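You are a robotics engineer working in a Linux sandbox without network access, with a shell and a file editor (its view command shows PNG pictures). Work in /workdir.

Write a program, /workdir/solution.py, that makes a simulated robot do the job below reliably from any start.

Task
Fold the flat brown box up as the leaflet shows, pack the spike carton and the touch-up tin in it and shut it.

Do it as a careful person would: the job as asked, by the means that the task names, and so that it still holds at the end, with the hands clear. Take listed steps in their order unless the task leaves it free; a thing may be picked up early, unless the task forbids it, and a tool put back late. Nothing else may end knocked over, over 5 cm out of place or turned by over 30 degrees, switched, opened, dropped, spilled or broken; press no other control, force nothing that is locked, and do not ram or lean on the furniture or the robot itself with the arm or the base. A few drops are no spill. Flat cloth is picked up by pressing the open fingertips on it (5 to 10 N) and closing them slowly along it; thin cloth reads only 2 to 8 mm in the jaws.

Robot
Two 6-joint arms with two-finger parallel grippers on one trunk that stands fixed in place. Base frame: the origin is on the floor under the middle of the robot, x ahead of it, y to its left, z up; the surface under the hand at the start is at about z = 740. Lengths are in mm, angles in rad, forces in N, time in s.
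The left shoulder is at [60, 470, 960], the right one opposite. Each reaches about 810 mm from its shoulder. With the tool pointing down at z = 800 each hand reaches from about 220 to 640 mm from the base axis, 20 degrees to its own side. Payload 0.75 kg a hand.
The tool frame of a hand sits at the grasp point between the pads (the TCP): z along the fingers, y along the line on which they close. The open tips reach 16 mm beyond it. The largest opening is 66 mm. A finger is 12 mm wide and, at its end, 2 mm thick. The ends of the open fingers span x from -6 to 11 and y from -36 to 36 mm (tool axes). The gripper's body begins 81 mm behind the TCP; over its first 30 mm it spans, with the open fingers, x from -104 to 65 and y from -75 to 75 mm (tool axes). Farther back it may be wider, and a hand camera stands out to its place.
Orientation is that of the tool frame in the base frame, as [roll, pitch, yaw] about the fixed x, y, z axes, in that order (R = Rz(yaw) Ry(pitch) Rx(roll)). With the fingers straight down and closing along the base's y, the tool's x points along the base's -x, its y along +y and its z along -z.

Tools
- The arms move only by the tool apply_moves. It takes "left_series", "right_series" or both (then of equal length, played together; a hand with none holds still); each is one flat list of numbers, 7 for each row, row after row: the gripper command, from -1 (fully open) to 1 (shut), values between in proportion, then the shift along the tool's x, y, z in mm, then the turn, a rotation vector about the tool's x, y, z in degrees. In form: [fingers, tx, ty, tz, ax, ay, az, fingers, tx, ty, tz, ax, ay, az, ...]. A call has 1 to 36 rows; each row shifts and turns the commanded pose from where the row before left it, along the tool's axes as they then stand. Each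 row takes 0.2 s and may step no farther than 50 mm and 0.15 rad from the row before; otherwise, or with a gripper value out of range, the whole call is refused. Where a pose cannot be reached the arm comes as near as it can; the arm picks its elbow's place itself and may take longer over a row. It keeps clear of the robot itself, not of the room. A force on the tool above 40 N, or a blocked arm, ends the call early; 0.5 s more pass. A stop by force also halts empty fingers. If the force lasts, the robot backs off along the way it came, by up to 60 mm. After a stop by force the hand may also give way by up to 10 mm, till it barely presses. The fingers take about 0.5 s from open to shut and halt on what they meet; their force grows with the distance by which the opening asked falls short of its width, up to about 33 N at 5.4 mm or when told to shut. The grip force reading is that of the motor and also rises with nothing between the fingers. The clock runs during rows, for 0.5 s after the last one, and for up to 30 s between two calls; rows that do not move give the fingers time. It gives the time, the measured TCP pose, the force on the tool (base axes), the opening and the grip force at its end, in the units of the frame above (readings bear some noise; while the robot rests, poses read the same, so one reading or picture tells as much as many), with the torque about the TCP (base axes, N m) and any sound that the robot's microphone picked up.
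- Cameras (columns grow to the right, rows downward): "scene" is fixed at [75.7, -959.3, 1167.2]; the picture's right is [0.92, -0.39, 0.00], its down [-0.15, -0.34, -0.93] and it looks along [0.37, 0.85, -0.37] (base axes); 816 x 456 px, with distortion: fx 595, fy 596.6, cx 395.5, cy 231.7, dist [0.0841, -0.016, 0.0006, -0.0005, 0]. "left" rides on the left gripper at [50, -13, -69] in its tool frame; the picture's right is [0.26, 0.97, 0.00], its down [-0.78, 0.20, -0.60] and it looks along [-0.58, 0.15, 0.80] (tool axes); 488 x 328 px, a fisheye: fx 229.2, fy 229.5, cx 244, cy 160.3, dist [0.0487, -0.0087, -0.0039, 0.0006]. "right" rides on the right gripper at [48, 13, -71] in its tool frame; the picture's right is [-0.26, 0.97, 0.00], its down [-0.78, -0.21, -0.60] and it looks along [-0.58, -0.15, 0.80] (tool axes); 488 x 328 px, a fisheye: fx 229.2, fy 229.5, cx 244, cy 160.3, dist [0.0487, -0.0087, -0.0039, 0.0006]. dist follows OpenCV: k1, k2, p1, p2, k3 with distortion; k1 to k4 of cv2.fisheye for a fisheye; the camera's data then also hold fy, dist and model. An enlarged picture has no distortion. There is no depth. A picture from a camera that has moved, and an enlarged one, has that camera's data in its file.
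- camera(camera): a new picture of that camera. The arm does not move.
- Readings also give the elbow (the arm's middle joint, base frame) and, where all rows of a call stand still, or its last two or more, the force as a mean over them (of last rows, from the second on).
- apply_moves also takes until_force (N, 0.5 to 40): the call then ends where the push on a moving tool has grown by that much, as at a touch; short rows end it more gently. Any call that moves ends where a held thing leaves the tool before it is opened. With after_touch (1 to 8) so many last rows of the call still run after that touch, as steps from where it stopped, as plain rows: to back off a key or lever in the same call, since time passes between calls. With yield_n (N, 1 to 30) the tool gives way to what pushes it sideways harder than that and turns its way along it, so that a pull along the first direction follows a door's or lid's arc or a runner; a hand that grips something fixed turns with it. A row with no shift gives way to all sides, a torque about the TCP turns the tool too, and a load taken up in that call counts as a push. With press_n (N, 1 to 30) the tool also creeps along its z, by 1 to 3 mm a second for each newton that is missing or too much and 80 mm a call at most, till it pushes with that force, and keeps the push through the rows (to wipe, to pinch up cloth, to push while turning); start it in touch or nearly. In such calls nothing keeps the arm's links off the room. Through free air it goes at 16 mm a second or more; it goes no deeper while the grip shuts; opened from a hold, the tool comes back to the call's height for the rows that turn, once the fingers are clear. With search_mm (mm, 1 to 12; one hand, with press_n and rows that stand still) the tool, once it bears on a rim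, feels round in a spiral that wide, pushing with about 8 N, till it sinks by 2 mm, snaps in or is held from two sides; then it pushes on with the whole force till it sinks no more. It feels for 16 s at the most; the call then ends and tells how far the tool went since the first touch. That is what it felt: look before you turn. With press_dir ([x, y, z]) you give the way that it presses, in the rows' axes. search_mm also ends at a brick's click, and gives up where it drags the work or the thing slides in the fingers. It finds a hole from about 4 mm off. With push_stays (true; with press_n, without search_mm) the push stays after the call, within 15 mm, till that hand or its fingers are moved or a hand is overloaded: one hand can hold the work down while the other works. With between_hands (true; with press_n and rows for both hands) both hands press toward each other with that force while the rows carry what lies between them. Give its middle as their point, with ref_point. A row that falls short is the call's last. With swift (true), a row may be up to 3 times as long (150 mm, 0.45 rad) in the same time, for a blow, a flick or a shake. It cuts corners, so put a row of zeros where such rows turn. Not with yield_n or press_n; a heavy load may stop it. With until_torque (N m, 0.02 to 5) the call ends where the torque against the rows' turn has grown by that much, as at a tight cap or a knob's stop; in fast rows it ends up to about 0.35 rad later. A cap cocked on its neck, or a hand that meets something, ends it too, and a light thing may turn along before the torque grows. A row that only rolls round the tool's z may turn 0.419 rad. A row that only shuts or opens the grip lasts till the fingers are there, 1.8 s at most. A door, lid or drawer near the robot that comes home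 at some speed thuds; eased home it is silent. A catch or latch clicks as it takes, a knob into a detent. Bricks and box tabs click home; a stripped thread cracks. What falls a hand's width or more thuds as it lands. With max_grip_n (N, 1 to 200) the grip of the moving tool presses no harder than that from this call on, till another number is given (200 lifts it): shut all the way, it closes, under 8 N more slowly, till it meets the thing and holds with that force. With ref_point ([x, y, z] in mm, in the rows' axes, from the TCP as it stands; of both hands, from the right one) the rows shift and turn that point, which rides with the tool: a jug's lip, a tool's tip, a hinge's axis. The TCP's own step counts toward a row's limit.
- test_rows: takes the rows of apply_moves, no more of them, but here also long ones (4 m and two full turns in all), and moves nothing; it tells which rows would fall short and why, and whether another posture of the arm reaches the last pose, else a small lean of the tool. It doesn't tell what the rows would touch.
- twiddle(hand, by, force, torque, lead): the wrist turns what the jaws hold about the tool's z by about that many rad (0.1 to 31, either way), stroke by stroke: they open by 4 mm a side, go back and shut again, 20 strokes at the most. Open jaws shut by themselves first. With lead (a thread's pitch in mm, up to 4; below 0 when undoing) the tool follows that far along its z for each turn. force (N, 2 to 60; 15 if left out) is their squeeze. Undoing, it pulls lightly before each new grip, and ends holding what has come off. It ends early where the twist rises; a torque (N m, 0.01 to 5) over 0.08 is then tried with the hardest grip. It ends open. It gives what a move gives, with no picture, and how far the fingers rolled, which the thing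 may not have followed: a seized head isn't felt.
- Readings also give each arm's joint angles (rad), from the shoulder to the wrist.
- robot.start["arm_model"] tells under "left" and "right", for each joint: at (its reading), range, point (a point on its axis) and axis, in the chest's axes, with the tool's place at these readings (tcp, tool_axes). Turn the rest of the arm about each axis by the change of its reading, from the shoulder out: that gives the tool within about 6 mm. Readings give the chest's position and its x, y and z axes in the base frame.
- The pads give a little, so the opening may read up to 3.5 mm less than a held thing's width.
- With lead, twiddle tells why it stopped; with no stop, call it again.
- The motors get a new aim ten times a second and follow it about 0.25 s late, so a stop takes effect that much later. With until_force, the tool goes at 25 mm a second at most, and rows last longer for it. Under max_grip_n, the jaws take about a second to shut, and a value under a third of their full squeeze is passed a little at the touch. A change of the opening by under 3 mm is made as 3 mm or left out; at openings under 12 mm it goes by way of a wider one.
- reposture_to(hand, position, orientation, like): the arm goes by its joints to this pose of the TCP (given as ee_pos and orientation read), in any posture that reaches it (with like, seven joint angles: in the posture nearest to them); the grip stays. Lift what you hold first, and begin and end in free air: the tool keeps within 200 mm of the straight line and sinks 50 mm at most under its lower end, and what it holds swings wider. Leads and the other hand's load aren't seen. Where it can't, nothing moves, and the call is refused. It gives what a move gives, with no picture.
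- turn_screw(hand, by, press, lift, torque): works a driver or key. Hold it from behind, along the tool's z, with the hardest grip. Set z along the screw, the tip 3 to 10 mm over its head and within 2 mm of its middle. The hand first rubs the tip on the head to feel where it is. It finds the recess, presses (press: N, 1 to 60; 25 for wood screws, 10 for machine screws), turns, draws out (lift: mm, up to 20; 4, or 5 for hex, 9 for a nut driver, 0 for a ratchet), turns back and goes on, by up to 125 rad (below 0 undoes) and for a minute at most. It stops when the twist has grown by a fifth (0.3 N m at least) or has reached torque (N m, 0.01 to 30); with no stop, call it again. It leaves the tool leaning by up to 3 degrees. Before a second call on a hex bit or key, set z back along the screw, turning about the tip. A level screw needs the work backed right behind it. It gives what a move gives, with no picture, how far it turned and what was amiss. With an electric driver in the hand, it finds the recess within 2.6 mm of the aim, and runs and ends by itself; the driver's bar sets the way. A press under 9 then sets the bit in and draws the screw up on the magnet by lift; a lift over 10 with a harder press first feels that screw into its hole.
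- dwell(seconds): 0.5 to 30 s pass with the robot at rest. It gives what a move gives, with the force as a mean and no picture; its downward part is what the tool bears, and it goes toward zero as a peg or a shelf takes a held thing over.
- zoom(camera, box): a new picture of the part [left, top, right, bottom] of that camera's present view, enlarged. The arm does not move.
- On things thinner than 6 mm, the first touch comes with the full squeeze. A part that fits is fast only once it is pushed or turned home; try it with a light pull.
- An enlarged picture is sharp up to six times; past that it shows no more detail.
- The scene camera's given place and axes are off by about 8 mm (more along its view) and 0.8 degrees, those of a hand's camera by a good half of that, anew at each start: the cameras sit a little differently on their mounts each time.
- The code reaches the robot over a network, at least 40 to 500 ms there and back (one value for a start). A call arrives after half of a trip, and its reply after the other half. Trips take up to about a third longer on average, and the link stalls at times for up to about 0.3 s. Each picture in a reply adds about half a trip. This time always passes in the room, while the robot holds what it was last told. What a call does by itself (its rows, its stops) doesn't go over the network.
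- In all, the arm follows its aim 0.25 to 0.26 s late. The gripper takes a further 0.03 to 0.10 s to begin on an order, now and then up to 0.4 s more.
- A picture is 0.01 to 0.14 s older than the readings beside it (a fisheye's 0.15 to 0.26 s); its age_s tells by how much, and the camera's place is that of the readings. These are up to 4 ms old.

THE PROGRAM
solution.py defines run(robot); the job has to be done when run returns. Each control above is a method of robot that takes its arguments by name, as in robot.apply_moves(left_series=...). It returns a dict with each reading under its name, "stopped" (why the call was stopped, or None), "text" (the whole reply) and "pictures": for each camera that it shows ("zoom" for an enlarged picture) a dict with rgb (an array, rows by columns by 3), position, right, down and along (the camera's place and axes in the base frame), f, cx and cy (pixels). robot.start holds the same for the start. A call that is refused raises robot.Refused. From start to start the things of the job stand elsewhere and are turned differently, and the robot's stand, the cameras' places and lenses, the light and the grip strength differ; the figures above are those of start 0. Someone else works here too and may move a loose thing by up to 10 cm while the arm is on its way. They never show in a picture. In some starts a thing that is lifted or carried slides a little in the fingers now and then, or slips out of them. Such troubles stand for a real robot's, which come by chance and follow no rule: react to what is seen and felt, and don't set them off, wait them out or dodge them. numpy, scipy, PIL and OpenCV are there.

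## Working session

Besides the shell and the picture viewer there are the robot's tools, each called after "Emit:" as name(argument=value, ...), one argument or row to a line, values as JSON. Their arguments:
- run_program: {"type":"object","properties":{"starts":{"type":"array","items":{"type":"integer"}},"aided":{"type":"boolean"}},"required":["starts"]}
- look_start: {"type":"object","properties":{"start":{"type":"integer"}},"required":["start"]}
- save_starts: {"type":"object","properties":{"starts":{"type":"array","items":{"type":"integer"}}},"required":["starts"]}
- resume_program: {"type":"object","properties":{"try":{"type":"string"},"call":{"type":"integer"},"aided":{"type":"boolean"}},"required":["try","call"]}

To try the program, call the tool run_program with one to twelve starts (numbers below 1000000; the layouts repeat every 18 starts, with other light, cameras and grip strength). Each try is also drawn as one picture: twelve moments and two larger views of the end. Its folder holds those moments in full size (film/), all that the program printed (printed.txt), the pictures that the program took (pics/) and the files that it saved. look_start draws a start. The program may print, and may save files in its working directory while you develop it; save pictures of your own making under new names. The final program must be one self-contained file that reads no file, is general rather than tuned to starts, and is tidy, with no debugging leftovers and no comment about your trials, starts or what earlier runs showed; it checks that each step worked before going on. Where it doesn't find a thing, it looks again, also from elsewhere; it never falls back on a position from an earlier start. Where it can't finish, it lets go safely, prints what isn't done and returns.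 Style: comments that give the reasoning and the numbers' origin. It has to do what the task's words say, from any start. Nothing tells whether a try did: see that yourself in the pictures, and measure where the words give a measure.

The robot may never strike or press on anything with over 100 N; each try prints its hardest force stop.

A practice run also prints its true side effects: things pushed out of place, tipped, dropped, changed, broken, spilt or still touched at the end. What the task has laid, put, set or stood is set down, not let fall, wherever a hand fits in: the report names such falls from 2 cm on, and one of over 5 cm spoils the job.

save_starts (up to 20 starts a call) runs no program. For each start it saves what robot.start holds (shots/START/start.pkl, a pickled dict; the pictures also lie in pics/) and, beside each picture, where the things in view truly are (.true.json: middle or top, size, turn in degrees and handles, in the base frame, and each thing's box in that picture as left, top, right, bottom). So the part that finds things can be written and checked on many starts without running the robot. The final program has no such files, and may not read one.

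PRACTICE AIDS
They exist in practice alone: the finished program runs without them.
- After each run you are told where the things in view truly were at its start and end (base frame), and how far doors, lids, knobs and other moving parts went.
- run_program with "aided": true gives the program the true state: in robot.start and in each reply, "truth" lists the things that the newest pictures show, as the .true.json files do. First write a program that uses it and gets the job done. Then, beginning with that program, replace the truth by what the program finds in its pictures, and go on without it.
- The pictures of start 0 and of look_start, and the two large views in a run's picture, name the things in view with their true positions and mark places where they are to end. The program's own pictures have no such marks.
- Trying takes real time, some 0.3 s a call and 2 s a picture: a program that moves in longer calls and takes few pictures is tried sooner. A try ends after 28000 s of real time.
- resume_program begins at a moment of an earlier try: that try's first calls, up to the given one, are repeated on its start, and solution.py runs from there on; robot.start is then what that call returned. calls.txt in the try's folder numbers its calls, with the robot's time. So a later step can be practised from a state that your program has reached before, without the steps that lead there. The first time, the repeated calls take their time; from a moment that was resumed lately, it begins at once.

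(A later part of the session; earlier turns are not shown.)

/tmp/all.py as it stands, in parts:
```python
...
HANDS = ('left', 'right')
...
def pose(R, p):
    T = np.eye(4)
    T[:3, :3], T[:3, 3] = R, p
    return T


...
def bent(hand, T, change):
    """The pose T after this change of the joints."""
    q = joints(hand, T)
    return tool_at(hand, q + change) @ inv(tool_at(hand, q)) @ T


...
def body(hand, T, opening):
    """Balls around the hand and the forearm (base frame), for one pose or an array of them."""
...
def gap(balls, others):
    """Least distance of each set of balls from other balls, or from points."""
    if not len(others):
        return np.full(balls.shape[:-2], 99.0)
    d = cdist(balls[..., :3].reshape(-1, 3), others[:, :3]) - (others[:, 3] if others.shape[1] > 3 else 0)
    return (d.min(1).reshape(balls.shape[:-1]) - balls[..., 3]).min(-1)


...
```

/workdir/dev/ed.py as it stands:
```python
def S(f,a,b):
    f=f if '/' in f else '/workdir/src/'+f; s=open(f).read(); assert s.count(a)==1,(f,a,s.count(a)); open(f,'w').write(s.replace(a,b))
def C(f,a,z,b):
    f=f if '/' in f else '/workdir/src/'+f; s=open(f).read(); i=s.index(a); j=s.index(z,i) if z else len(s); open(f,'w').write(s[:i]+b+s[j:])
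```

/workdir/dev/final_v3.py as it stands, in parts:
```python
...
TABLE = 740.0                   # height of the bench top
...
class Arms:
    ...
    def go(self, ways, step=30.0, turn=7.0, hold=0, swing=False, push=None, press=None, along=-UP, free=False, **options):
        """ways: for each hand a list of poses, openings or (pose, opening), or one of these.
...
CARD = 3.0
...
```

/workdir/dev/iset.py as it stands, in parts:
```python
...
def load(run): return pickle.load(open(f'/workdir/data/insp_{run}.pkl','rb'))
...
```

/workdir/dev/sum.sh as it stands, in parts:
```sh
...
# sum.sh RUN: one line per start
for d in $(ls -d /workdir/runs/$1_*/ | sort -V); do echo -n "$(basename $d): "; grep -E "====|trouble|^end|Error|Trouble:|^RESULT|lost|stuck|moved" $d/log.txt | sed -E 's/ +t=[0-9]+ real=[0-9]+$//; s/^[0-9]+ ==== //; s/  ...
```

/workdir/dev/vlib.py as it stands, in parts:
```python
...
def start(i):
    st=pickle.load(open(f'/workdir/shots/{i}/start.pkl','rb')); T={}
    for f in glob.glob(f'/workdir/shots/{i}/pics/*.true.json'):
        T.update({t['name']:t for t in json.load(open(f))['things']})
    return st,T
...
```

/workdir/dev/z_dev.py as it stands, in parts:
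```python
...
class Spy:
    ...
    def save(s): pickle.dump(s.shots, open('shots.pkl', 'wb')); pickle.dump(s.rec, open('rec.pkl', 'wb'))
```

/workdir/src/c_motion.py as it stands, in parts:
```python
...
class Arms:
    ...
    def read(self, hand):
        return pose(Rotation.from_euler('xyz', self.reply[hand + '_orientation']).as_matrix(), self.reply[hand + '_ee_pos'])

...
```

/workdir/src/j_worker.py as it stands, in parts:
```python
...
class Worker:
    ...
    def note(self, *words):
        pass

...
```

View /tmp/ends.png

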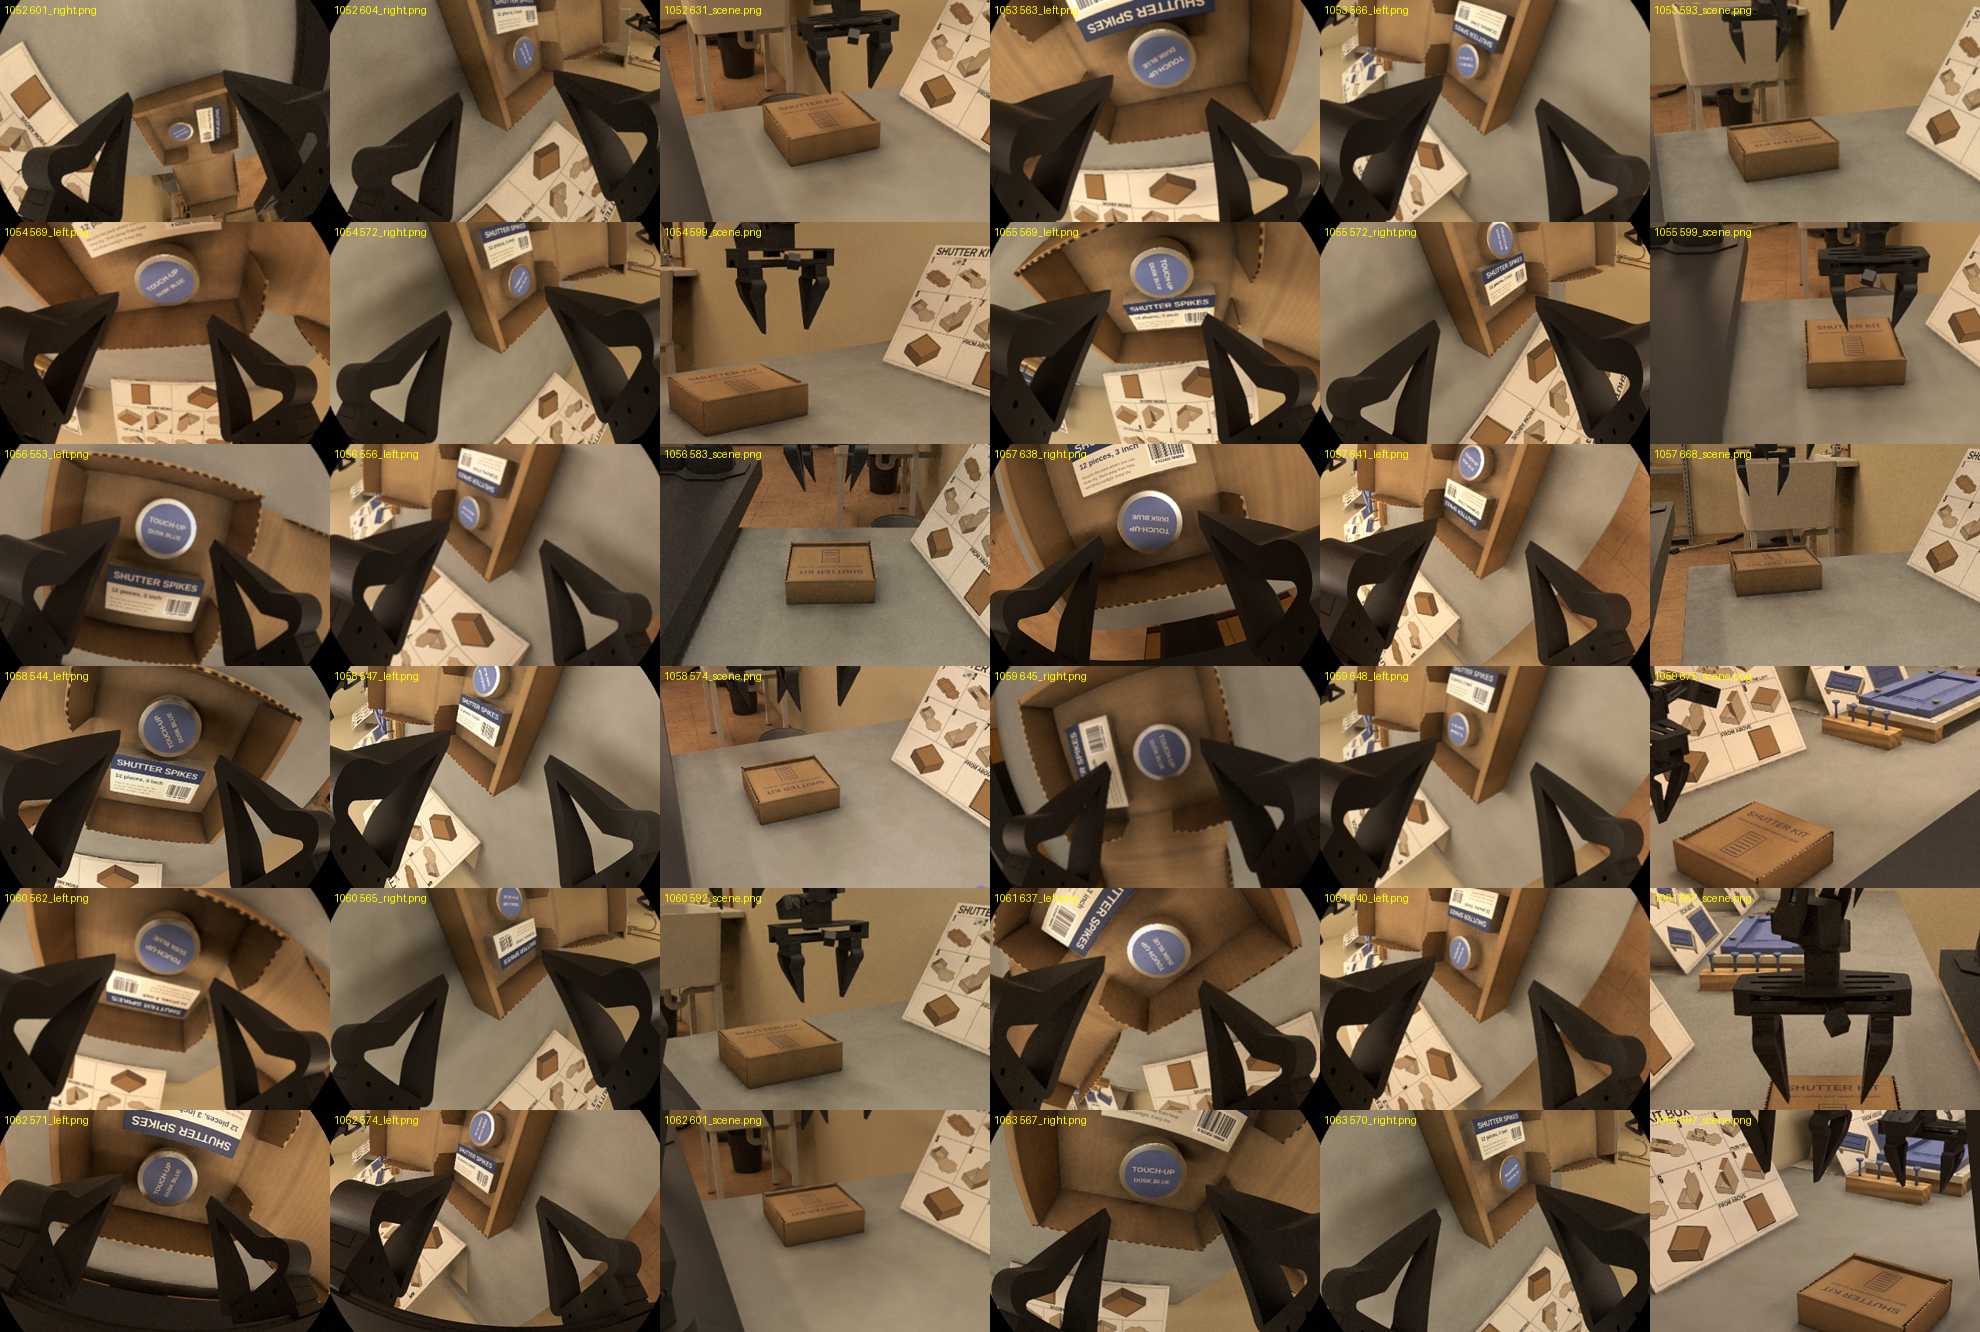

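```bash
cd /workdir; python3 - <<'P'
import glob,re,json
from PIL import Image, ImageDraw
d='runs/104_start1052'
ps=sorted(glob.glob(d+'/pics/*.png'),key=lambda p:int(re.findall(r'(\d+)_',p.split('/')[-1])[0]))
print([p.split('/')[-1][:-4] for p in ps[-36:]])
sel=ps[-27:-15]
W,H=420,282
M=Image.new('RGB',(W*4,H*3))
for j,p in enumerate(sel):
    im=Image.open(p).convert('RGB').resize((W,H)); ImageDraw.Draw(im).text((4,4),p.split('/')[-1],fill='yellow'); M.paste(im,(W*(j%4),H*(j//4)))
M.save('/tmp/m.png')
P
sed -n '490,550p' runs/104_start1052/calls.txt | awk '{printf "%s:%s:%s ",$1,$2,substr($4,1,3)}'
```

```text
['489_left', '490_right', '491_scene', '493_left', '515_left', '516_right', '517_scene', '519_right', '527_left', '528_right', '529_scene', '531_right', '542_left', '543_right', '544_scene', '547_left', '549_left', '561_left', '566_right', '568_right', '581_right', '584_right', '590_left', '591_right', '593_left', '594_right', '596_left', '597_right', '598_scene', '600_left', '601_right', '602_scene', '604_right', '629_left', '630_right', '631_scene']
490:937.4:app 491:939.8:app 492:943.0:app 493:944.0:app 494:945.7:app 495:947.1:app 496:948.2:app 497:952.2:app 498:952.3:cam 499:952.3:cam 500:952.4:cam 501:964.8:app 502:966.8:app 503:966.8:cam 504:968.3:app 505:968.3:cam 506:969.4:app 507:971.4:app 508:973.4:app 509:974.1:app 510:975.9:app 511:977.5:app 512:982.5:app 513:984.7:app 514:986.4:app 515:987.4:app 516:989.2:app 517:989.2:cam 518:994.1:app 519:998.5:app 520:999.5:app 521:1000.5:app 522:1000.5:cam 523:1002.0:app 524:1002.0:cam 525:1003.0:app 526:1005.0:app 527:1007.0:app 528:1007.7:app 529:1009.3:app 530:1010.5:app 531:1015.5:app 532:1017.7:app 533:1019.4:app 534:1020.4:app 535:1022.2:app 536:1022.2:cam 537:1023.3:app 538:1026.5:app 539:1026.5:cam 540:1028.7:app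 541:1030.6:app 542:1032.2:app 543:1034.7:app 544:1037.7:app 545:1037.7:cam 546:1037.8:cam 547:1041.5:app 548:1041.5:cam 549:1041.6:cam 550:1043.2:app 
```

View /tmp/m.png

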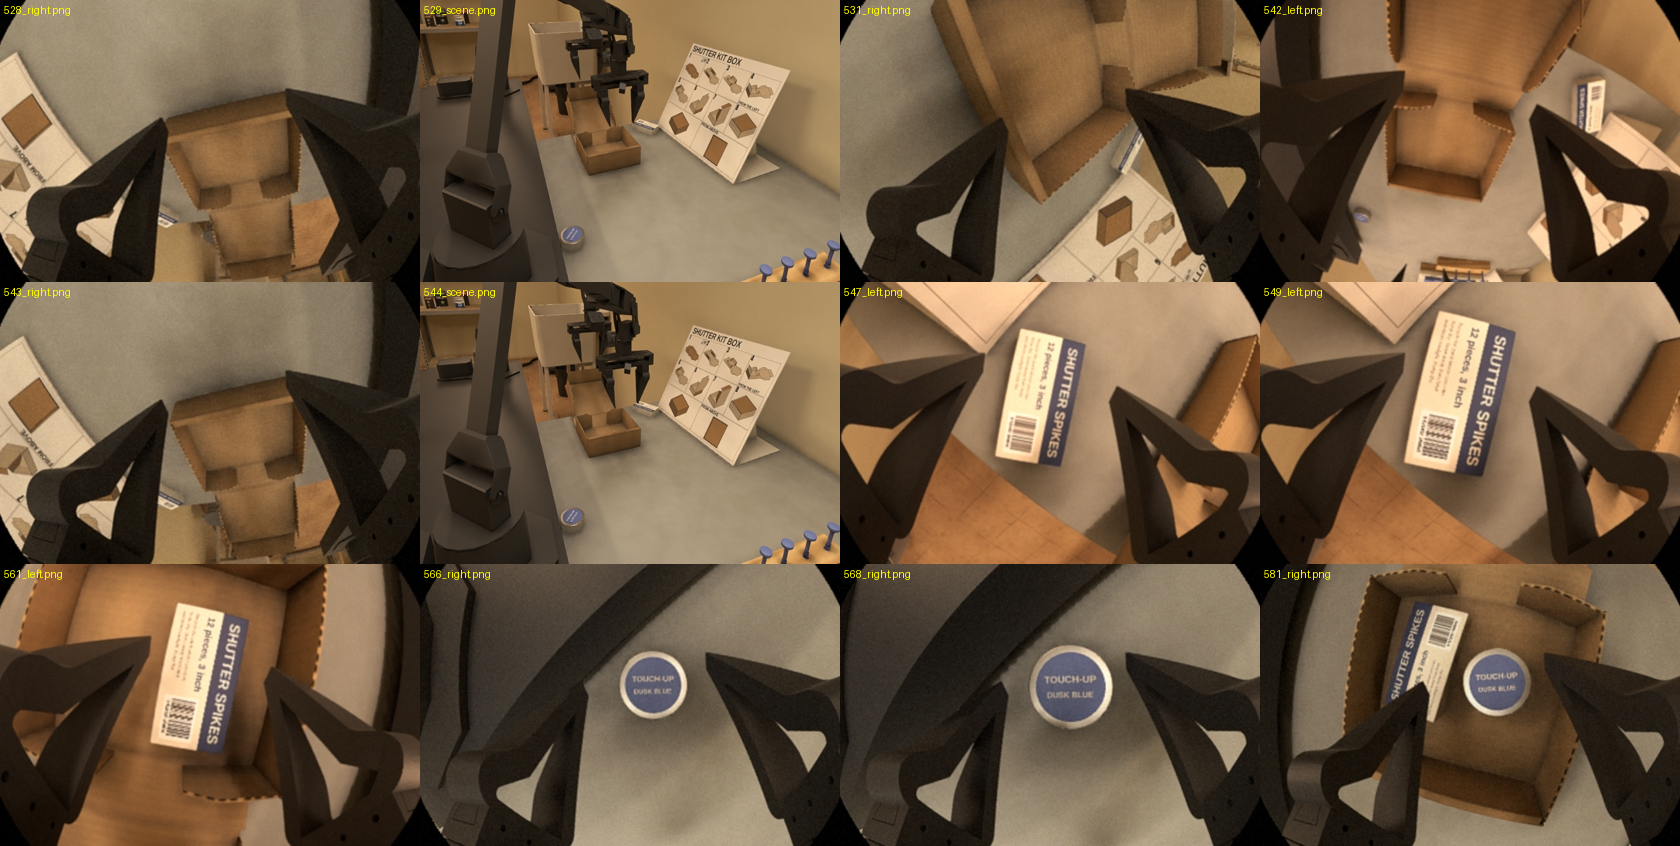

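```bash
cd /workdir; python3 - <<'P'
from PIL import Image, ImageDraw
d='runs/104_start1052/'
sel=['pics/544_scene.png','film/09_1003s.png','pics/598_scene.png','pics/631_scene.png']
M=Image.new('RGB',(4*480,480))
for j,p in enumerate(sel):
    im=Image.open(d+p).convert('RGB'); print(im.size)
    im=im.resize((816,456)).crop((270,110,470,310)).resize((480,480),Image.LANCZOS); dr=ImageDraw.Draw(im); dr.text((4,4),p,fill='yellow')
    for k in range(0,480,60): dr.line([(k,470),(k,480)],fill='cyan')
    dr.line([(300,0),(300,480)],fill='cyan')
    M.paste(im,(480*j,0))
M.save('/tmp/m.png')
P
for s in 1059 1061; do echo $s; python3 - <<P
import glob,re
L=[l.split() for l in open('runs/104_start$s/calls.txt')]
# recoveries: survey pattern app cam cam app cam cam app cam cam cam
s=''.join('c' if l[3]=='camera' else 'a' for l in L)
for m in re.finditer('accaccaccc',s):
    i=m.start()
    print(i+1,' '.join('%s:%s:%s'%(l[0],l[1],l[3][0]) for l in L[max(0,i-16):i+1]))
P
ls runs/104_start$s/film; done
```

```text
(816, 456)
(640, 400)
(816, 456)
(816, 456)
1059
1 1:3.6:a
222 206:348.9:a 207:351.3:a 208:351.4:c 209:351.5:c 210:351.5:c 211:358.5:a 212:358.6:c 213:360.2:a 214:362.2:a 215:365.2:a 216:366.2:a 217:367.6:a 218:369.6:a 219:371.6:a 220:373.8:a 221:378.2:a 222:381.3:a
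00_0s.png
01_74s.png
02_131s.png
03_196s.png
04_334s.png
05_454s.png
06_581s.png
07_683s.png
08_871s.png
09_965s.png
10_1069s.png
11_1196s.png
1061
1 1:3.7:a
100 84:115.1:a 85:115.1:c 86:115.3:c 87:115.4:c 88:120.1:a 89:120.2:c 90:121.4:a 91:123.4:a 92:126.4:a 93:129.6:a 94:132.4:a 95:134.4:a 96:136.5:a 97:138.5:a 98:140.7:a 99:143.9:a 100:146.9:a
249 233:396.7:a 234:399.3:a 235:399.4:c 236:399.5:c 237:399.6:c 238:406.4:a 239:406.5:c 240:408.1:a 241:410.1:a 242:413.1:a 243:414.6:a 244:416.0:a 245:417.9:a 246:419.9:a 247:422.2:a 248:426.6:a 249:429.6:a
00_0s.png
01_74s.png
02_110s.png
03_219s.png
04_359s.png
05_482s.png
06_555s.png
07_686s.png
08_835s.png
09_991s.png
10_1082s.png
11_1181s.png
```

View /tmp/m.png

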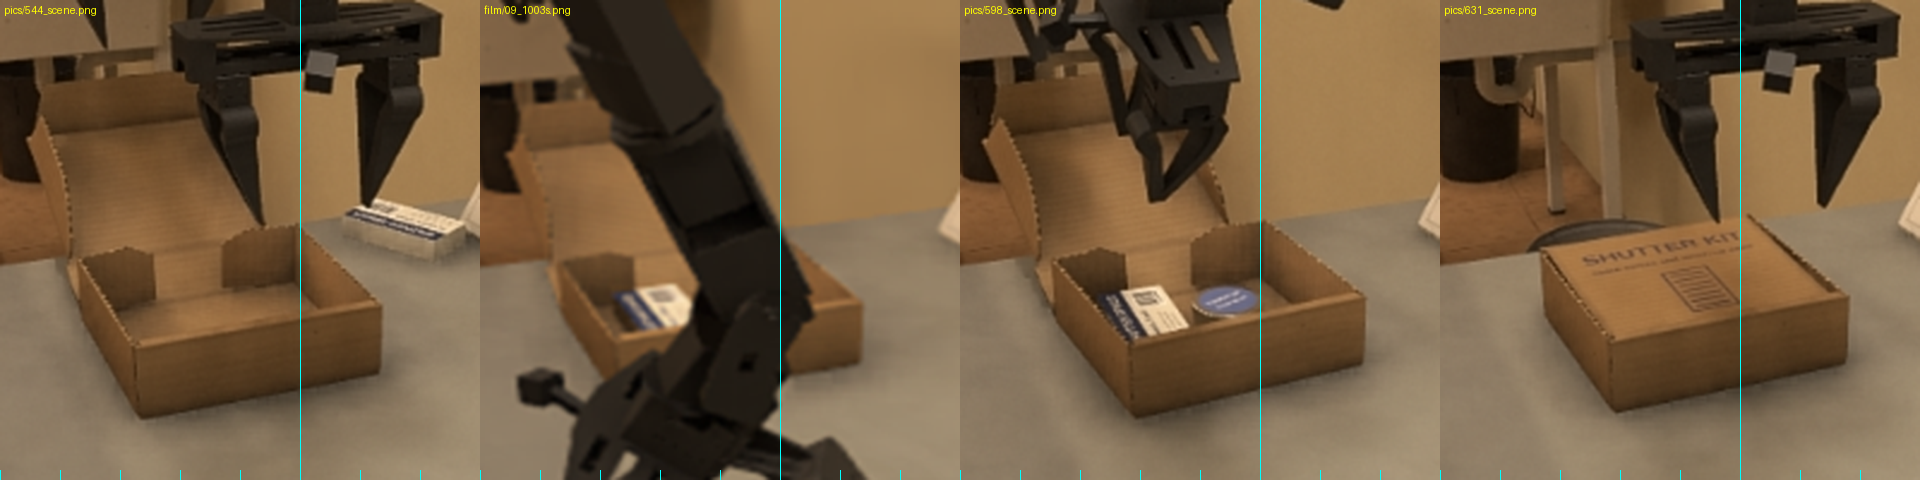

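```bash
cd /workdir; sed -n 78,190p src/i_plan2.py; grep -h -B3 -A3 " there " runs/089_*/log.txt runs/102_*/log.txt | grep -E "lift|there" | cut -c1-170 | head -120
```

```text
def plan_carry(name, start, targets, points):
    """Hand, grip (the tool in the item's frame) and the item's poses on the way to one of the targets.

    The item stays level, and as low as the things under its way allow, in case it slips."""
    grips, costs = [], []
    for tilt, side, flip in product((0, -12, 12, -22, 22, -32, 32), (0, -7, 7) if name == CARTON else (0,), (1, -1)):
        z = rot([1, 0, 0], side) @ lean([1, 0], tilt)
        grips.append(tip_pose([7 * z[0], 0, 5 + abs(side) / 2], z, [0, flip, 0]))
        costs.append(abs(tilt) / 8 + 1.5 * abs(side))
    ways, efforts, share = [], [], np.r_[0, np.linspace(0, 1, 11), 1]
    for target, bow, higher in product(targets, (0, -0.2, 0.2, -0.4, 0.4), (0, 30)):
        line = target[:3, 3] - start[:3, 3]
        path = start[:3, 3] + np.outer(share, line) + np.outer(bow * np.sin(np.pi * share), cross(UP, line))
        under = cdist(path[:, :2], points[:, :2]) < (68 if name == CARTON else 52)
        height = np.where(under, points[:, 2] + higher, TABLE + CARD).max(1) + 15
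        path[1:-1, 2] = np.max([height[:-2], height[1:-1], height[2:]], 0)
        yaws = [(place_of(start)[2], place_of(target)[2])] if name == CARTON else product(range(0, 180, 30), range(0, 360, 30))
        for first, last in yaws:
            for turn in (last - first) % 360, (last - first) % 360 - 360:
                if abs(turn) <= (250 if name == CARTON else 120):
                    c, s = cs(first + share * turn)
                    way = np.tile(np.eye(4), (len(share), 1, 1))
                    way[:, 0, 0], way[:, 0, 1], way[:, 1, 0], way[:, 1, 1], way[:, :3, 3] = c, -s, s, c, path
                    ways.append(way)
                    efforts.append(abs(turn) / 60 + 3 * abs(bow) + higher / 10 + (path[:, 2].mean() - TABLE) / 15)
    best, tools = (-15.0, None), np.array(ways)[:, None] @ np.array(grips)[:, None]
    cost = np.add.outer(efforts, costs)
    for hand in HANDS:
        bound = np.minimum(ease(hand, tools).min(-1), 25) - cost
        for k in np.argsort(-bound, None)[:150]:
            i, j = np.unravel_index(k, bound.shape)
            if bound[i, j] > best[0] and np.abs(np.diff(joints(hand, tools[i, j])[5])).max() < 150:
                balls = body(hand, tools[i, j], OPEN)
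                # At both ends the hand comes straight down and may graze things. On the way it would sweep them along.
                passing = np.concatenate([balls[1:-1], (balls[1:-2] + balls[2:-1]) / 2])[:, FINGERS:]
                clear = min(room(balls).min(), gap(balls, points).min() + 15, 2 * (gap(passing, points).min() - 8))
                m = min(bound[i, j], clear - cost[i, j])
                best = max(best, (m, (hand, grips[j], ways[i])), key=lambda entry: entry[0])
    return best


def berths(B, name, carton):
    """Where an item may go in the box; the tin takes the side that the carton has left."""
    if name == CARTON:
        return [B @ pose(rot(UP, yaw), [x, 12, CARD]) for x in (-26, 26) for yaw in (-90, 90)]
    return [B @ pose(np.eye(3), [-35 * np.sign((inv(B) @ carton)[0, 3]), 12, CARD])]


def plan_pack(B, angles, things, name, start, carton):
    things = things[cdist(things[:, :2], xf(start, ITEM_POINTS[name])[:, :2]).min(1) > 1]
    return plan_carry(name, start, berths(B, name, carton), np.vstack([xf(B, card(angles)), things]))


def plan_fetch(name, start, points, allowed, then):
    """Hand, orientation, spot on the item's top and the shift by which a shut fingertip draws it along.

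    allowed: whether the item may end at a place; then: the margin for packing it from there."""
    best, outline = (then(start) + 5, None), xf(start, ITEM_POINTS[name])
    leans = ALL_LEANS + [(52, azimuth) for azimuth in range(-90, 91, 15)]
    for far, azimuth in product((40, 70, 100, 130), range(0, 360, 15)):
        if best[0] > 5:
            break
        shift = far * np.r_[cs(azimuth), 0]
        clear = [cdist((outline + k * shift)[:, :2], points[:, :2]).min() for k in np.linspace(0, 1, 5)]
        if min(clear[1:]) < min(clear[0], 15) or not allowed(moved(start, shift)):
            continue
        for hand in HANDS:
            # The carton's nearer end is 25 mm easier to reach.
            spot = xf(start, [np.clip(xf(inv(start), SHOULDER[hand])[0] / 15, -25, 25) * (name == CARTON), 0, ITEM_HEIGHT])
            k, R = poker(hand, [spot, spot + shift], [points] * 2, floor=max(best[0] - 10, -10), leans=leans)
            if R is not None:
                best = max(best, (min(then(moved(start, shift)), k + 10), (hand, R, spot, shift)), key=lambda entry: entry[0])
    return best


def slack_chart(points):
    """For each cell of the bench how far it is outside the area that these points cover; below 0 within it."""
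    free = KDTree(points[:, :2]).query(BENCH_CELLS)[0] > 12
    return np.float32(5 * (distance_transform_edt(free) - distance_transform_edt(~free)) + 10)


def taken_up(B, first):
    """Points of the bench that the box and the fingers need at this station, at later ones and in between."""
    names, points = list(STATIONS)[list(STATIONS).index(first):], []
    near, far = sides(B)
    worked = {'near side': ['side' + near], 'far side': ['side' + far], 'ears': ['inner'], 'lid': ['wing+', 'wing-'], 'flap': ['flap']}
    for name in names:
        to, outline = station(name, B), card(SHAPES[name], above=-9)
        points += [xf(gliding(B, to, share), outline[::2]) for share in np.linspace(0, 1, 5)]
        points += [xf(to, SPREAD[panel] + 22 * np.array([*PANELS[panel][2], 0])) for panel in worked.get(name, ())]
        B = to
    return np.vstack(points)


def parking_places(name, start, slack):
    """Poses at which the item lies where `slack` is largest and that a hand reaches, the best first."""
    cells, beyond = BENCH_CELLS, lambda h, p: np.maximum(np.linalg.norm(p - SHOULDER[h][:2], axis=-1) - 570, 0) ** 2 / 700
    cost = np.min([beyond(h, cells) + beyond(h, start[:2, 3]) for h in HANDS], 0) + np.linalg.norm(cells - start[:2, 3], axis=-1) / 100
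    u, v = np.meshgrid(*[np.arange(-55, 56, 5)] * 2, indexing='ij')
    found = []
    for yaw in range(0, 180, 30) if name == CARTON else [0]:
        c, s = cs(yaw)
        shape = (abs(c * u + s * v) <= 48) & (abs(c * v - s * u) <= 26) if name == CARTON else np.hypot(u, v) <= 28
        score = np.minimum(cv2.erode(slack, np.uint8(shape)), 20) - cost
        for _ in range(2 if name == CARTON else 4):
            best = np.unravel_index(score.argmax(), score.shape)
            found.append((score[best], on_table(*cells[best], yaw)))
            score[np.linalg.norm(cells - cells[best], axis=-1) < 40] = -999
    return sorted(found, key=lambda entry: -entry[0])
44 lift L(10,-298,21)(4,-5,-2) w49 f(0,0,-4) | ton(453,177,773,-43,0)
45 there L(-73,-294,25)(-2,2,2) w49 f(8,-6,1) | ton(532,176,777,-90,1)
608 lift L(-156,-178,38)(1,-2,-2) w49 f(-1,0,-4) | ton(561,198,786,-90,0)
609 there L(27,13,76)(1,1,2) w49 f(7,-10,0) | ton(381,4,825,-91,1)
643 lift L(-231,-86,16)(3,-2,-7) w53 f(-7,4,-5) | tin(635,111,759,0,1)
644 there L(-43,9,82)(-4,-3,7) w53 f(5,-9,0) | tin(448,12,825,0,2)
25 lift L(-65,272,24)(1,2,1) w49 f(1,-2,-5) | ton(316,186,771,-81,0)
26 there L(193,191,36)(-1,-2,-3) w49 f(-7,7,0) | ton(585,189,784,120,1)
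477 lift L(166,255,132)(-1,2,-3) w49 f(1,0,-4) | ton(575,227,881,120,0)
478 there L(-26,12,76)(0,1,1) w49 f(-4,6,-1) | ton(377,-13,823,88,1)
507 lift L(241,332,21)(-4,2,-2) w52 f(5,-1,-5) | tin(652,304,769,0,1)
508 there L(42,11,80)(5,-1,6) w52 f(-7,10,0) | tin(446,-13,827,0,1)
22 lift L(25,-295,20)(2,0,-3) w52 f(0,1,-5) | tin(419,230,770,0,1)
23 there L(-79,-345,24)(-1,2,1) w52 f(7,-2,1) | tin(527,270,775,0,0)
560 lift L(-204,-183,17)(2,-2,-6) w49 f(-2,1,-4) | ton(603,211,765,147,1)
561 there L(-30,13,80)(-4,-1,6) w49 f(7,-7,-1) | ton(437,12,827,91,0)
578 lift L(-125,-248,18)(4,0,-5) w51 f(-3,2,-5) | tin(527,273,769,0,1)
579 there L(29,10,49)(-6,-2,4) w51 f(5,-8,2) | tin(381,11,799,0,1)
23 lift L(-32,-270,23)(2,-1,-4) w50 f(-12,8,-5) | ton(563,75,770,19,1)
24 there L(-33,-339,30)(-2,-1,3) w50 f(-8,5,-4) | ton(575,144,775,0,0)
47 lift L(159,-249,23)(3,-3,0) w52 f(-2,1,-5) | tin(373,87,775,0,0)
48 there L(305,-270,28)(-4,5,5) w52 f(-4,5,-4) | tin(233,135,780,0,1)
175 lift L(-187,-130,18)(2,1,-5) w49 f(-7,8,-4) | ton(573,141,764,0,0)
176 there L(-208,-125,26)(1,1,3) w49 f(6,-5,0) | ton(594,140,772,-1,0)
645 lift L(-202,-111,20)(-3,-1,-3) w49 f(-9,7,-5) | ton(598,138,765,-1,0)
646 there L(25,15,84)(-1,1,10) w49 f(3,-5,0) | ton(377,13,830,-90,2)
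667 lift L(170,-121,26)(-3,3,3) w52 f(-2,3,-4) | tin(229,144,770,0,1)
668 there L(-35,12,36)(1,-1,-3) w52 f(7,-7,1) | tin(436,12,779,0,2)
31 there L(108,388,24)(2,-4,1) w52 f(3,-4,-5) | 
491 there L(-24,10,73)(2,1,-1) w49 f(7,-7,-4) | 
523 there R(27,14,77)(1,0,3) w49 f(-7,-8,0) | 
551 there L(-34,14,65)(2,3,-10) w52 f(-6,9,0) | 
24 lift L(157,316,23)(1,3,0) w52 f(2,-2,-5) | tin(352,298,769,0,0)
25 there L(112,388,26)(3,-5,3) w52 f(2,-4,-4) | tin(271,325,773,0,1)
500 lift L(172,294,16)(-3,4,-7) w49 f(-1,0,-5) | ton(585,269,764,95,2)
501 there L(-23,12,73)(3,0,-2) w49 f(-8,12,0) | ton(386,-11,817,89,4)
519 lift L(-154,347,24)(0,2,1) w53 f(3,-2,-5) | tin(261,331,770,0,1)
520 there L(36,15,57)(-2,3,-18) w53 f(-6,10,0) | tin(442,-7,801,0,4)
```

```bash
cd /workdir; grep -h "Once more" runs/091_*/printed.txt runs/100_*/printed.txt runs/104_*/printed.txt runs/08[7-9]_*/log.txt runs/102_*/log.txt | sed 's/AGAIN //; s/(the readings.*//' | cut -c1-120 | sort | uniq -c | sort -rn; for f in $(grep -l "ear.*passed its limit" runs/08[3-9]*/log.txt runs/09*/log.txt runs/10*/log.txt); do echo $f; grep -B14 "AGAIN Once more, .* ear.*limit" $f | cut -c1-170; done | head -80
```

```text
      7 Once more, spike carton: out of reach
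      5 Once more, wing+: out of reach
      5 Once more, spike carton: the spike carton is not where it was
      4 Once more, near side: the touch-up tin is not where it was
      4 Once more, back wall: it did not come out right
      3 Once more, near side: it did not come out right
      2 Once more, near side: the spike carton is not where it was
      2 Once more, near side: stopped in row 6 (left hand): the force on the tool passed its limit at 40 N 
      2 Once more, front bent: it did not come out right
      1 Once more, wing+: stopped in row 3 (left hand): the force on the tool passed its limit at 40 N 
      1 Once more, wing+: stopped in row 22 (right hand): the force on the tool passed its limit at 40 N 
      1 Once more, touch-up tin: the touch-up tin is not where it was
      1 Once more, touch-up tin: stopped in row 3 (left hand): the held thing left the tool; the commanded pose is now the measu
      1 Once more, touch-up tin: stopped in row 11 (left hand): the held thing left the tool; the commanded pose is now the meas
      1 Once more, spike carton: it did not come out right
      1 Once more, near side: the box is not where it was
      1 Once more, near side: stopped in row 9 (left hand): the force on the tool passed its limit at 40 N 
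      1 Once more, near side: stopped in row 3 (left hand): the held thing left the tool; the commanded pose is now the measured
      1 Once more, near side: stopped in row 3 (left hand): the force on the tool passed its limit at 40 N 
      1 Once more, lid up: stopped in row 6 (left hand): the force on the tool passed its limit at 40 N 
      1 Once more, lid shut: the box is not where it was
      1 Once more, front ear+: stopped in row 4 (right hand): the force on the tool passed its limit at 40 N 
      1 Once more, front ear+: stopped in row 3 (right hand): the force on the tool passed its limit at 40 N 
      1 Once more, back wall: an item has been moved
runs/092_start1004/log.txt
runs/098_start109/log.txt
213 look left 1.00/169 err(10,3,0) d(0,-1,0) | 
216 hold R(-29,-67,4)(-3,-7,0) w0 f(-2,-1,17) | 
217 grip L(90,115,17)(0,3,-7) w2 f(11,-8,0) | S+=89 be+=-5 box(363,-11,0)d(1,0,-1)
219 over L(59,51,21)(-3,-1,-3) w2 f(-5,7,0) | FW=2 BW=-3 S+=88 be+=138 box(361,-10,2)d(-2,1,2)
228 look all 0.99/561 err(10,4,0) d(-1,2,1) [S+=88 be+=81] | BW=0 be+=80

228 ==== front ear-  t=474 real=357
228 plan m=18 right | 
230 look right 0.99/87 err(10,3,0) d(0,-1,0) | 
233 hold L(0,55,8)(0,0,0) w0 f(-2,1,18) | 
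234 trouble stopped in row 3 (left hand): the force on the tool passed its limit at 40 N (the readings are from after the stop); the commanded pose is now the measured on
249 items (632,201,180) (249,-291,0) | fe-=-18
249 look survey 0.99/1210 err(11,4,1) d(-3,0,-2) [S-=91 fe-=-21] | 
253 look all 0.99/588 err(10,4,1) d(-1,0,0) [S-=91 fe-=-18] | 
AGAIN Once more, front ear-: stopped in row 3 (left hand): the force on the tool passed its limit at 40 N (the readings are from after the stop); the commanded pose is no
runs/102_start1025/log.txt
```

```bash
cd /workdir; for r in 102_start1025 089_start75 089_start87 102_start1013; do echo $r; grep -A7 "==== front ear" runs/$r/log.txt | grep -v "^$" | cut -c1-170; done
```

```text
102_start1025
296 ==== front ear+  t=550 real=497
296 slide (372,2,180) (0,-110) (0,170) | 
298 look left 0.98/139 err(3,-6,1) d(0,-1,0) | 
305 slid L(-1,-148,2)(6,2,0) w0 f(-1,10,10) R(4,138,5)(4,3,0) w0 f(4,5,6) | box(355,-73,-177)d(-2,-27,0)
306 slid L(-12,-183,2)(5,4,0) w0 f(-1,10,9) R(0,102,5)(4,4,0) w0 f(5,6,8) | box(360,-39,-178)d(-7,-34,-1)
307 slid L(-22,-217,2)(4,4,0) w0 f(-2,9,9) R(-4,67,5)(3,5,0) w0 f(4,6,6) | box(366,-5,-179)d(-7,-34,-1)
315 look all 0.99/555 err(3,-7,0) d(1,8,1) [] | box(368,1,-179)d(-2,-6,0) tin(228,146,750,0,0)
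315 plan m=13 left | 
--
332 ==== front ear-  t=622 real=569
332 plan m=17 left | 
334 look left 1.00/229 err(3,-7,0) d(0,0,0) | 
337 hold R(1,57,6)(1,2,0) w0 f(5,4,19) | box(367,3,-178)d(-2,-1,0)
338 grip L(-91,-113,20)(-1,-1,-4) w2 f(-9,9,0) | S-=90 fe-=-6
340 over L(-63,-57,22)(-1,-5,-2) w2 f(5,-9,1) | fe-=138
349 look all 1.00/524 err(3,-7,0) d(0,-2,1) [S-=90 fe-=78] | fe-=80 box(366,4,-177)d(1,-1,1)
089_start75
130 ==== front ear+  t=258 real=228
130 slide (372,2,180) (0,-170) (0,110) | 
132 look left 0.92/149 err(1,1,0) d(0,0,0) | 
136 slid L(1,-208,0)(6,1,0) w0 f(-1,7,11) R(1,83,4)(3,5,0) w0 f(4,7,9) | box(357,-72,-178)d(-1,-27,0)
137 slid L(-9,-242,0)(5,1,0) w0 f(-1,6,10) R(-4,49,4)(3,4,0) w0 f(4,8,9) | box(363,-42,-179)d(-7,-30,-1)
138 slid L(-17,-274,1)(5,2,0) w0 f(-2,8,10) R(-10,17,4)(2,5,0) w0 f(4,9,8) | box(368,-12,-179)d(-6,-30,0)
146 look all 0.99/725 err(1,1,0) d(0,8,1) [] | box(370,-7,-179)d(-2,-5,0)
146 plan m=16 left | 
--
163 ==== front ear-  t=323 real=281
163 plan m=17 left | 
165 look left 1.00/171 err(1,2,0) d(0,0,0) | 
168 hold R(0,55,6)(0,0,0) w0 f(1,2,18) | 
169 grip L(-88,-112,19)(2,0,-5) w2 f(-9,9,0) | S-=89 fe-=-7 box(370,-3,-179)d(0,-2,0)
171 over L(-63,-57,21)(-1,-5,-3) w2 f(4,-7,-1) | S-=87 fe-=138 box(370,-3,-178)d(0,0,1)
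180 look all 0.99/650 err(-1,1,1) d(2,-2,2) [S-=87 fe-=80] | fe-=80
089_start87
231 ==== front ear+  t=415 real=364
231 plan m=8 left | 
233 look left 0.98/250 err(1,-4,0) d(0,0,0) | 
236 hold R(-22,41,6)(3,1,0) w0 f(-2,-2,15) | 
237 grip L(91,-109,26)(1,3,2) w2 f(0,1,6) | fe+=-6
239 over L(66,-53,25)(4,-1,1) w2 f(4,-13,5) | fe+=140
248 look all 0.99/685 err(0,-4,0) d(0,2,0) [S+=92 fe+=82] | fe+=81
248 ==== front ear-  t=455 real=396
248 slide (372,2,180) (0,-170) (0,110) | 
250 look left 0.95/159 err(0,-4,0) d(0,0,0) | 
254 slid L(0,-199,1)(8,7,0) w0 f(0,9,12) R(4,79,5)(5,3,0) w0 f(4,5,7) | box(357,-77,-177)d(1,-25,-1)
255 slid L(-11,-235,2)(8,7,0) w0 f(-1,9,11) R(-2,43,5)(3,3,0) w0 f(5,7,10) | box(362,-45,-177)d(-7,-32,0)
256 slid L(-23,-271,2)(7,7,0) w0 f(-1,8,10) R(-5,8,5)(4,4,0) w0 f(5,7,8) | box(366,-13,-179)d(-6,-32,-2)
264 look all 1.00/678 err(1,-3,0) d(2,12,1) [] | box(369,-6,-179)d(-3,-7,0)
264 plan m=16 left | 
102_start1013
171 ==== front ear+  t=310 real=302
171 slide (372,2,180) (0,-170) (0,110) | 
173 look left 0.95/170 err(-2,-5,1) d(0,-1,0) | 
180 slid L(1,-206,1)(7,3,0) w0 f(-1,8,12) R(1,82,4)(3,5,0) w0 f(5,7,9) | box(357,-72,-178)d(-3,-27,0)
181 slid L(-11,-241,1)(6,3,0) w0 f(-1,8,11) R(-5,46,4)(4,5,0) w0 f(5,7,8) | box(363,-40,-179)d(-7,-32,-1)
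182 slid L(-21,-276,2)(6,4,0) w0 f(-1,7,9) R(-12,11,4)(3,5,0) w0 f(4,8,9) | box(369,-9,-179)d(-7,-31,0)
190 look all 1.00/692 err(-2,-4,1) d(2,10,0) [] | box(371,-3,-180)d(-2,-6,-1)
190 plan m=15 left | 
--
207 ==== front ear-  t=374 real=364
207 plan m=17 left | 
209 look left 0.99/214 err(-1,-4,0) d(-1,1,0) S++4 | 
212 hold R(1,55,6)(1,1,-1) w0 f(2,3,18) | 
213 grip L(-90,-114,18)(0,-1,-6) w2 f(-9,9,0) | S-=90 fe-=-6 box(372,0,-179)d(-2,-1,0)
215 over L(-62,-54,21)(0,-2,-3) w2 f(6,-8,2) | fe-=138
224 look all 0.99/638 err(-2,-4,0) d(0,-2,1) [S-=90 fe-=81] | fe-=80
```

```bash
cd /workdir; python3 - <<'P'
import pickle,glob
exec(''.join(open(f).read() for f in sorted(glob.glob('/workdir/src/[a-z]_*.py'))))
np.set_printoptions(precision=1,suppress=True,linewidth=200)
def show(d,ns):
    rec={r['n']:r for r in pickle.load(open('runs/'+d+'/rec.pkl','rb'))}
    for n in ns:
        if n not in rec: continue
        r=rec[n]; q=r['r']
        rd={h:pose(Rotation.from_euler('xyz',q[h+'_orientation']).as_matrix(),q[h+'_ee_pos']) for h in HANDS}
        b={h:body(h,bent(h,rd[h],r['offset'][h]),q[h+'_gripper_width']) for h in HANDS}
        print(n,q['t'],r['opts'].keys(),'gap %.0f'%gap(b['left'],b['right']),q['stopped'] and q['stopped'][:60])
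        for h in HANDS: print('   ',h,np.array(q[h+'_ee_pos']),'sent',r['sent'][h][:3,3],'f',np.array(q[h+'_ft_force']),'w',q[h+'_gripper_width'],q[h+'_grip_force'],np.array(q[h+'_joint angles']))
show('098_start109',range(229,236))
P
grep -B12 "AGAIN Once more, .*limit" runs/102_start1025/log.txt | cut -c1-170;  grep -A12 "==== front ear-" runs/098_start109/log.txt | tail -12| cut -c1-170
```

```text
229 484.4 dict_keys(['right_series', 'left_series']) gap 127 None
    left [365.5  63.2 844.6] sent [361.8  67.5 834.7] f [ 0.4 -0.2  2.7] w 0.0 25.6 [ 0.7  0.5  0.   1.9  1.2  0.6 -0.3]
    right [ 267.7 -132.9  852.9] sent [ 266.5 -132.7  854.3] f [ 3.6  5.6 -2. ] w 66.1 0.1 [1.  0.4 0.  1.8 0.  1.1 2.7]
231 486.9 dict_keys(['right_series', 'left_series']) gap 129 None
    left [365.1  63.3 777.3] sent [364.   64.8 769.4] f [-3.   3.3  3.6] w 0.0 25.7 [ 0.7  0.7  0.   1.8  1.4  0.6 -0.6]
    right [ 267.2 -135.9  782.4] sent [ 263.2 -138.4  774.9] f [0.6 1.1 2.4] w 66.1 0.0 [1.  0.5 0.  1.9 0.  0.9 2.7]
232 489.2 dict_keys(['left_series', 'press_n', 'press_dir']) gap 126 None
    left [363.   63.7 763.9] sent [362.2  66.8 765.5] f [-0.9  1.7  2.5] w 0.0 25.5 [ 0.7  0.7  0.   1.8  1.5  0.5 -0.7]
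    right [ 267.  -136.1  781.8] sent [ 264.5 -139.4  775.5] f [-0.4 -0.4  3.6] w 66.1 0.0 [1.  0.5 0.  1.9 0.  0.9 2.7]
233 492.6 dict_keys(['left_series', 'press_n', 'press_dir']) gap 125 None
    left [362.9  63.7 758.3] sent [354.8  75.4 738.9] f [-1.9  1.3 17.9] w 0.0 25.7 [ 0.7  0.7  0.   1.8  1.5  0.5 -0.7]
    right [ 267.1 -136.7  781.2] sent [ 264.5 -139.4  775.5] f [-0.1 -0.8  1.6] w 66.1 0.1 [1.  0.5 0.  1.9 0.  0.9 2.7]
234 494.1 dict_keys(['right_series']) gap 123 stopped in row 3 (left hand): the force on the tool passed i
    left [361.9  62.5 758.1] sent [354.6  75.5 733.4] f [-2.   0.5  2.2] w 0.0 25.9 [ 0.7  0.7  0.   1.8  1.5  0.6 -0.7]
    right [ 272.4 -138.8  780.4] sent [ 278.7 -138.9  777.7] f [2.9 1.6 2.9] w 1.7 33.3 [1.  0.5 0.  1.8 0.  0.9 2.7]
235 495.8 dict_keys(['right_series', 'max_grip_n']) gap 123 None
    left [361.9  62.5 758.3] sent [361.9  62.5 758.1] f [-0.7 -0.5  1.7] w 0.0 25.8 [ 0.7  0.7  0.   1.8  1.5  0.6 -0.7]
    right [ 270.6 -137.8  780.3] sent [ 272.4 -138.8  780.4] f [1.4 1.8 1.1] w 25.8 0.0 [1.  0.5 0.  1.8 0.  0.9 2.7]
136 look all 0.99/642 err(2,-6,0) d(-5,-2,0) [S+=10 fe+=-2 be+=2] | 
AGAIN Once more, near side: it did not come out right

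136 ==== near side  t=232 real=213
136 plan m=15 right along(86,0) side0 flip1 | 
138 look right 1.00/99 err(2,-6,0) d(0,0,0) | 
141 hold L(-9,-20,3)(0,-5,0) w0 f(2,-5,29) | box(416,-36,-166)d(0,-2,0)
142 set R(117,-1,11)(0,1,-1) w66 f(3,3,2) | 
143 trouble stopped in row 9 (left hand): the force on the tool passed its limit at 40 N (the readings are from after the stop); the commanded pose is now the measured on
157 items (577,135,2) (230,132,0) | S+=16
157 look survey 0.99/1126 err(3,-5,0) d(-9,-3,0) [S+=16 fe+=0 be+=0] | 
161 look all 1.00/632 err(2,-5,0) d(1,0,0) [S+=15 fe+=0 be+=2] | 
AGAIN Once more, near side: stopped in row 9 (left hand): the force on the tool passed its limit at 40 N (the readings are from after the stop); the commanded pose is now
--
573 look all 0.98/542 err(1,-5,1) d(0,1,0) [LF=64] WT+5 IW-8 be+-4 | LF=64

573 ==== lid up  t=1152 real=1067
575 look left 1.00/154 err(1,-5,1) d(0,0,0) WT+5 IW-8 be+-4 | 
578 grip L(82,11,95)(-3,0,1) w2 f(-5,10,0) | box(404,124,179)d(-4,1,0)
579 . L(84,-7,80)(-1,0,2) w2 f(-4,7,0) | BW=11 T=24 box(401,126,180)d(3,-2,1)
580 . L(83,-20,59)(-2,1,2) w2 f(-3,6,-1) | BW=23 T=12 box(402,124,180)d(-1,2,0)
581 . L(84,-30,38)(-1,0,3) w2 f(-4,5,1) | BW=35 T=0
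582 trouble stopped in row 6 (left hand): the force on the tool passed its limit at 40 N (the readings are from after the stop); the commanded pose is now the measured on
597 items (602,131,-2) (229,142,0) | 
597 look survey 1.00/1317 err(1,-3,0) d(-4,6,1) [T=0 FW=86 BW=34] FW-4 WT+5 IW-8 be+-8 | 
601 look all 0.99/510 err(1,-3,0) d(0,0,0) [T=0 FW=88 BW=34] WT+5 IW-8 be+-7 | 
AGAIN Once more, lid up: stopped in row 6 (left hand): the force on the tool passed its limit at 40 N (the readings are from after the stop); the commanded pose is now th
253 plan m=17 right | 
255 look right 0.99/82 err(10,4,1) d(0,0,0) | 
258 hold L(1,57,7)(1,2,0) w0 f(-3,3,20) | 
259 grip R(-93,-113,22)(-3,-1,-2) w2 f(-6,-8,3) | FW=0 fe-=-2 box(354,-13,-3)d(-4,-1,-2)
261 over R(-63,-51,22)(-1,1,-2) w2 f(-4,-5,3) | fe-=139 box(356,-13,-2)d(2,0,1)
270 look all 0.99/568 err(10,4,0) d(-1,-1,-1) [S-=91 fe-=81] | fe-=81

270 ==== front ear+  t=577 real=479
270 plan m=16 right | 
272 look right 1.00/137 err(10,4,1) d(0,0,0) | 
275 hold L(1,56,7)(1,1,0) w0 f(0,1,17) | 
276 grip R(87,-114,17)(-3,-1,-7) w2 f(8,9,-7) | fe+=-8 box(355,-15,-3)d(-1,-2,-1)
```

```bash
cd /workdir; python3 - <<'P'
exec(open('/workdir/dev/ed.py').read())
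S('i_plan2.py',"""        height = np.where(under, points[:, 2] + higher, TABLE + CARD).max(1) + 15
""","""        height = np.where(under, points[:, 2] + 20 + higher, TABLE + CARD + 15).max(1)
""")
S('j_worker.py',"""        self.go({hand: tools[2:-1]}, step=20, carrying=True, free=True)
        self.note('there', hand)
""","""        # Over a long way the arm's sag changes by up to 20 mm, so that is made up for halfway, before the walls.
        for part in tools[2:7], tools[7:-1]:
            self.go({hand: part}, step=20, carrying=True, free=True)
            self.note('there', hand)
""")
P
dev/mk.sh ""
```

```text
(no output)
```

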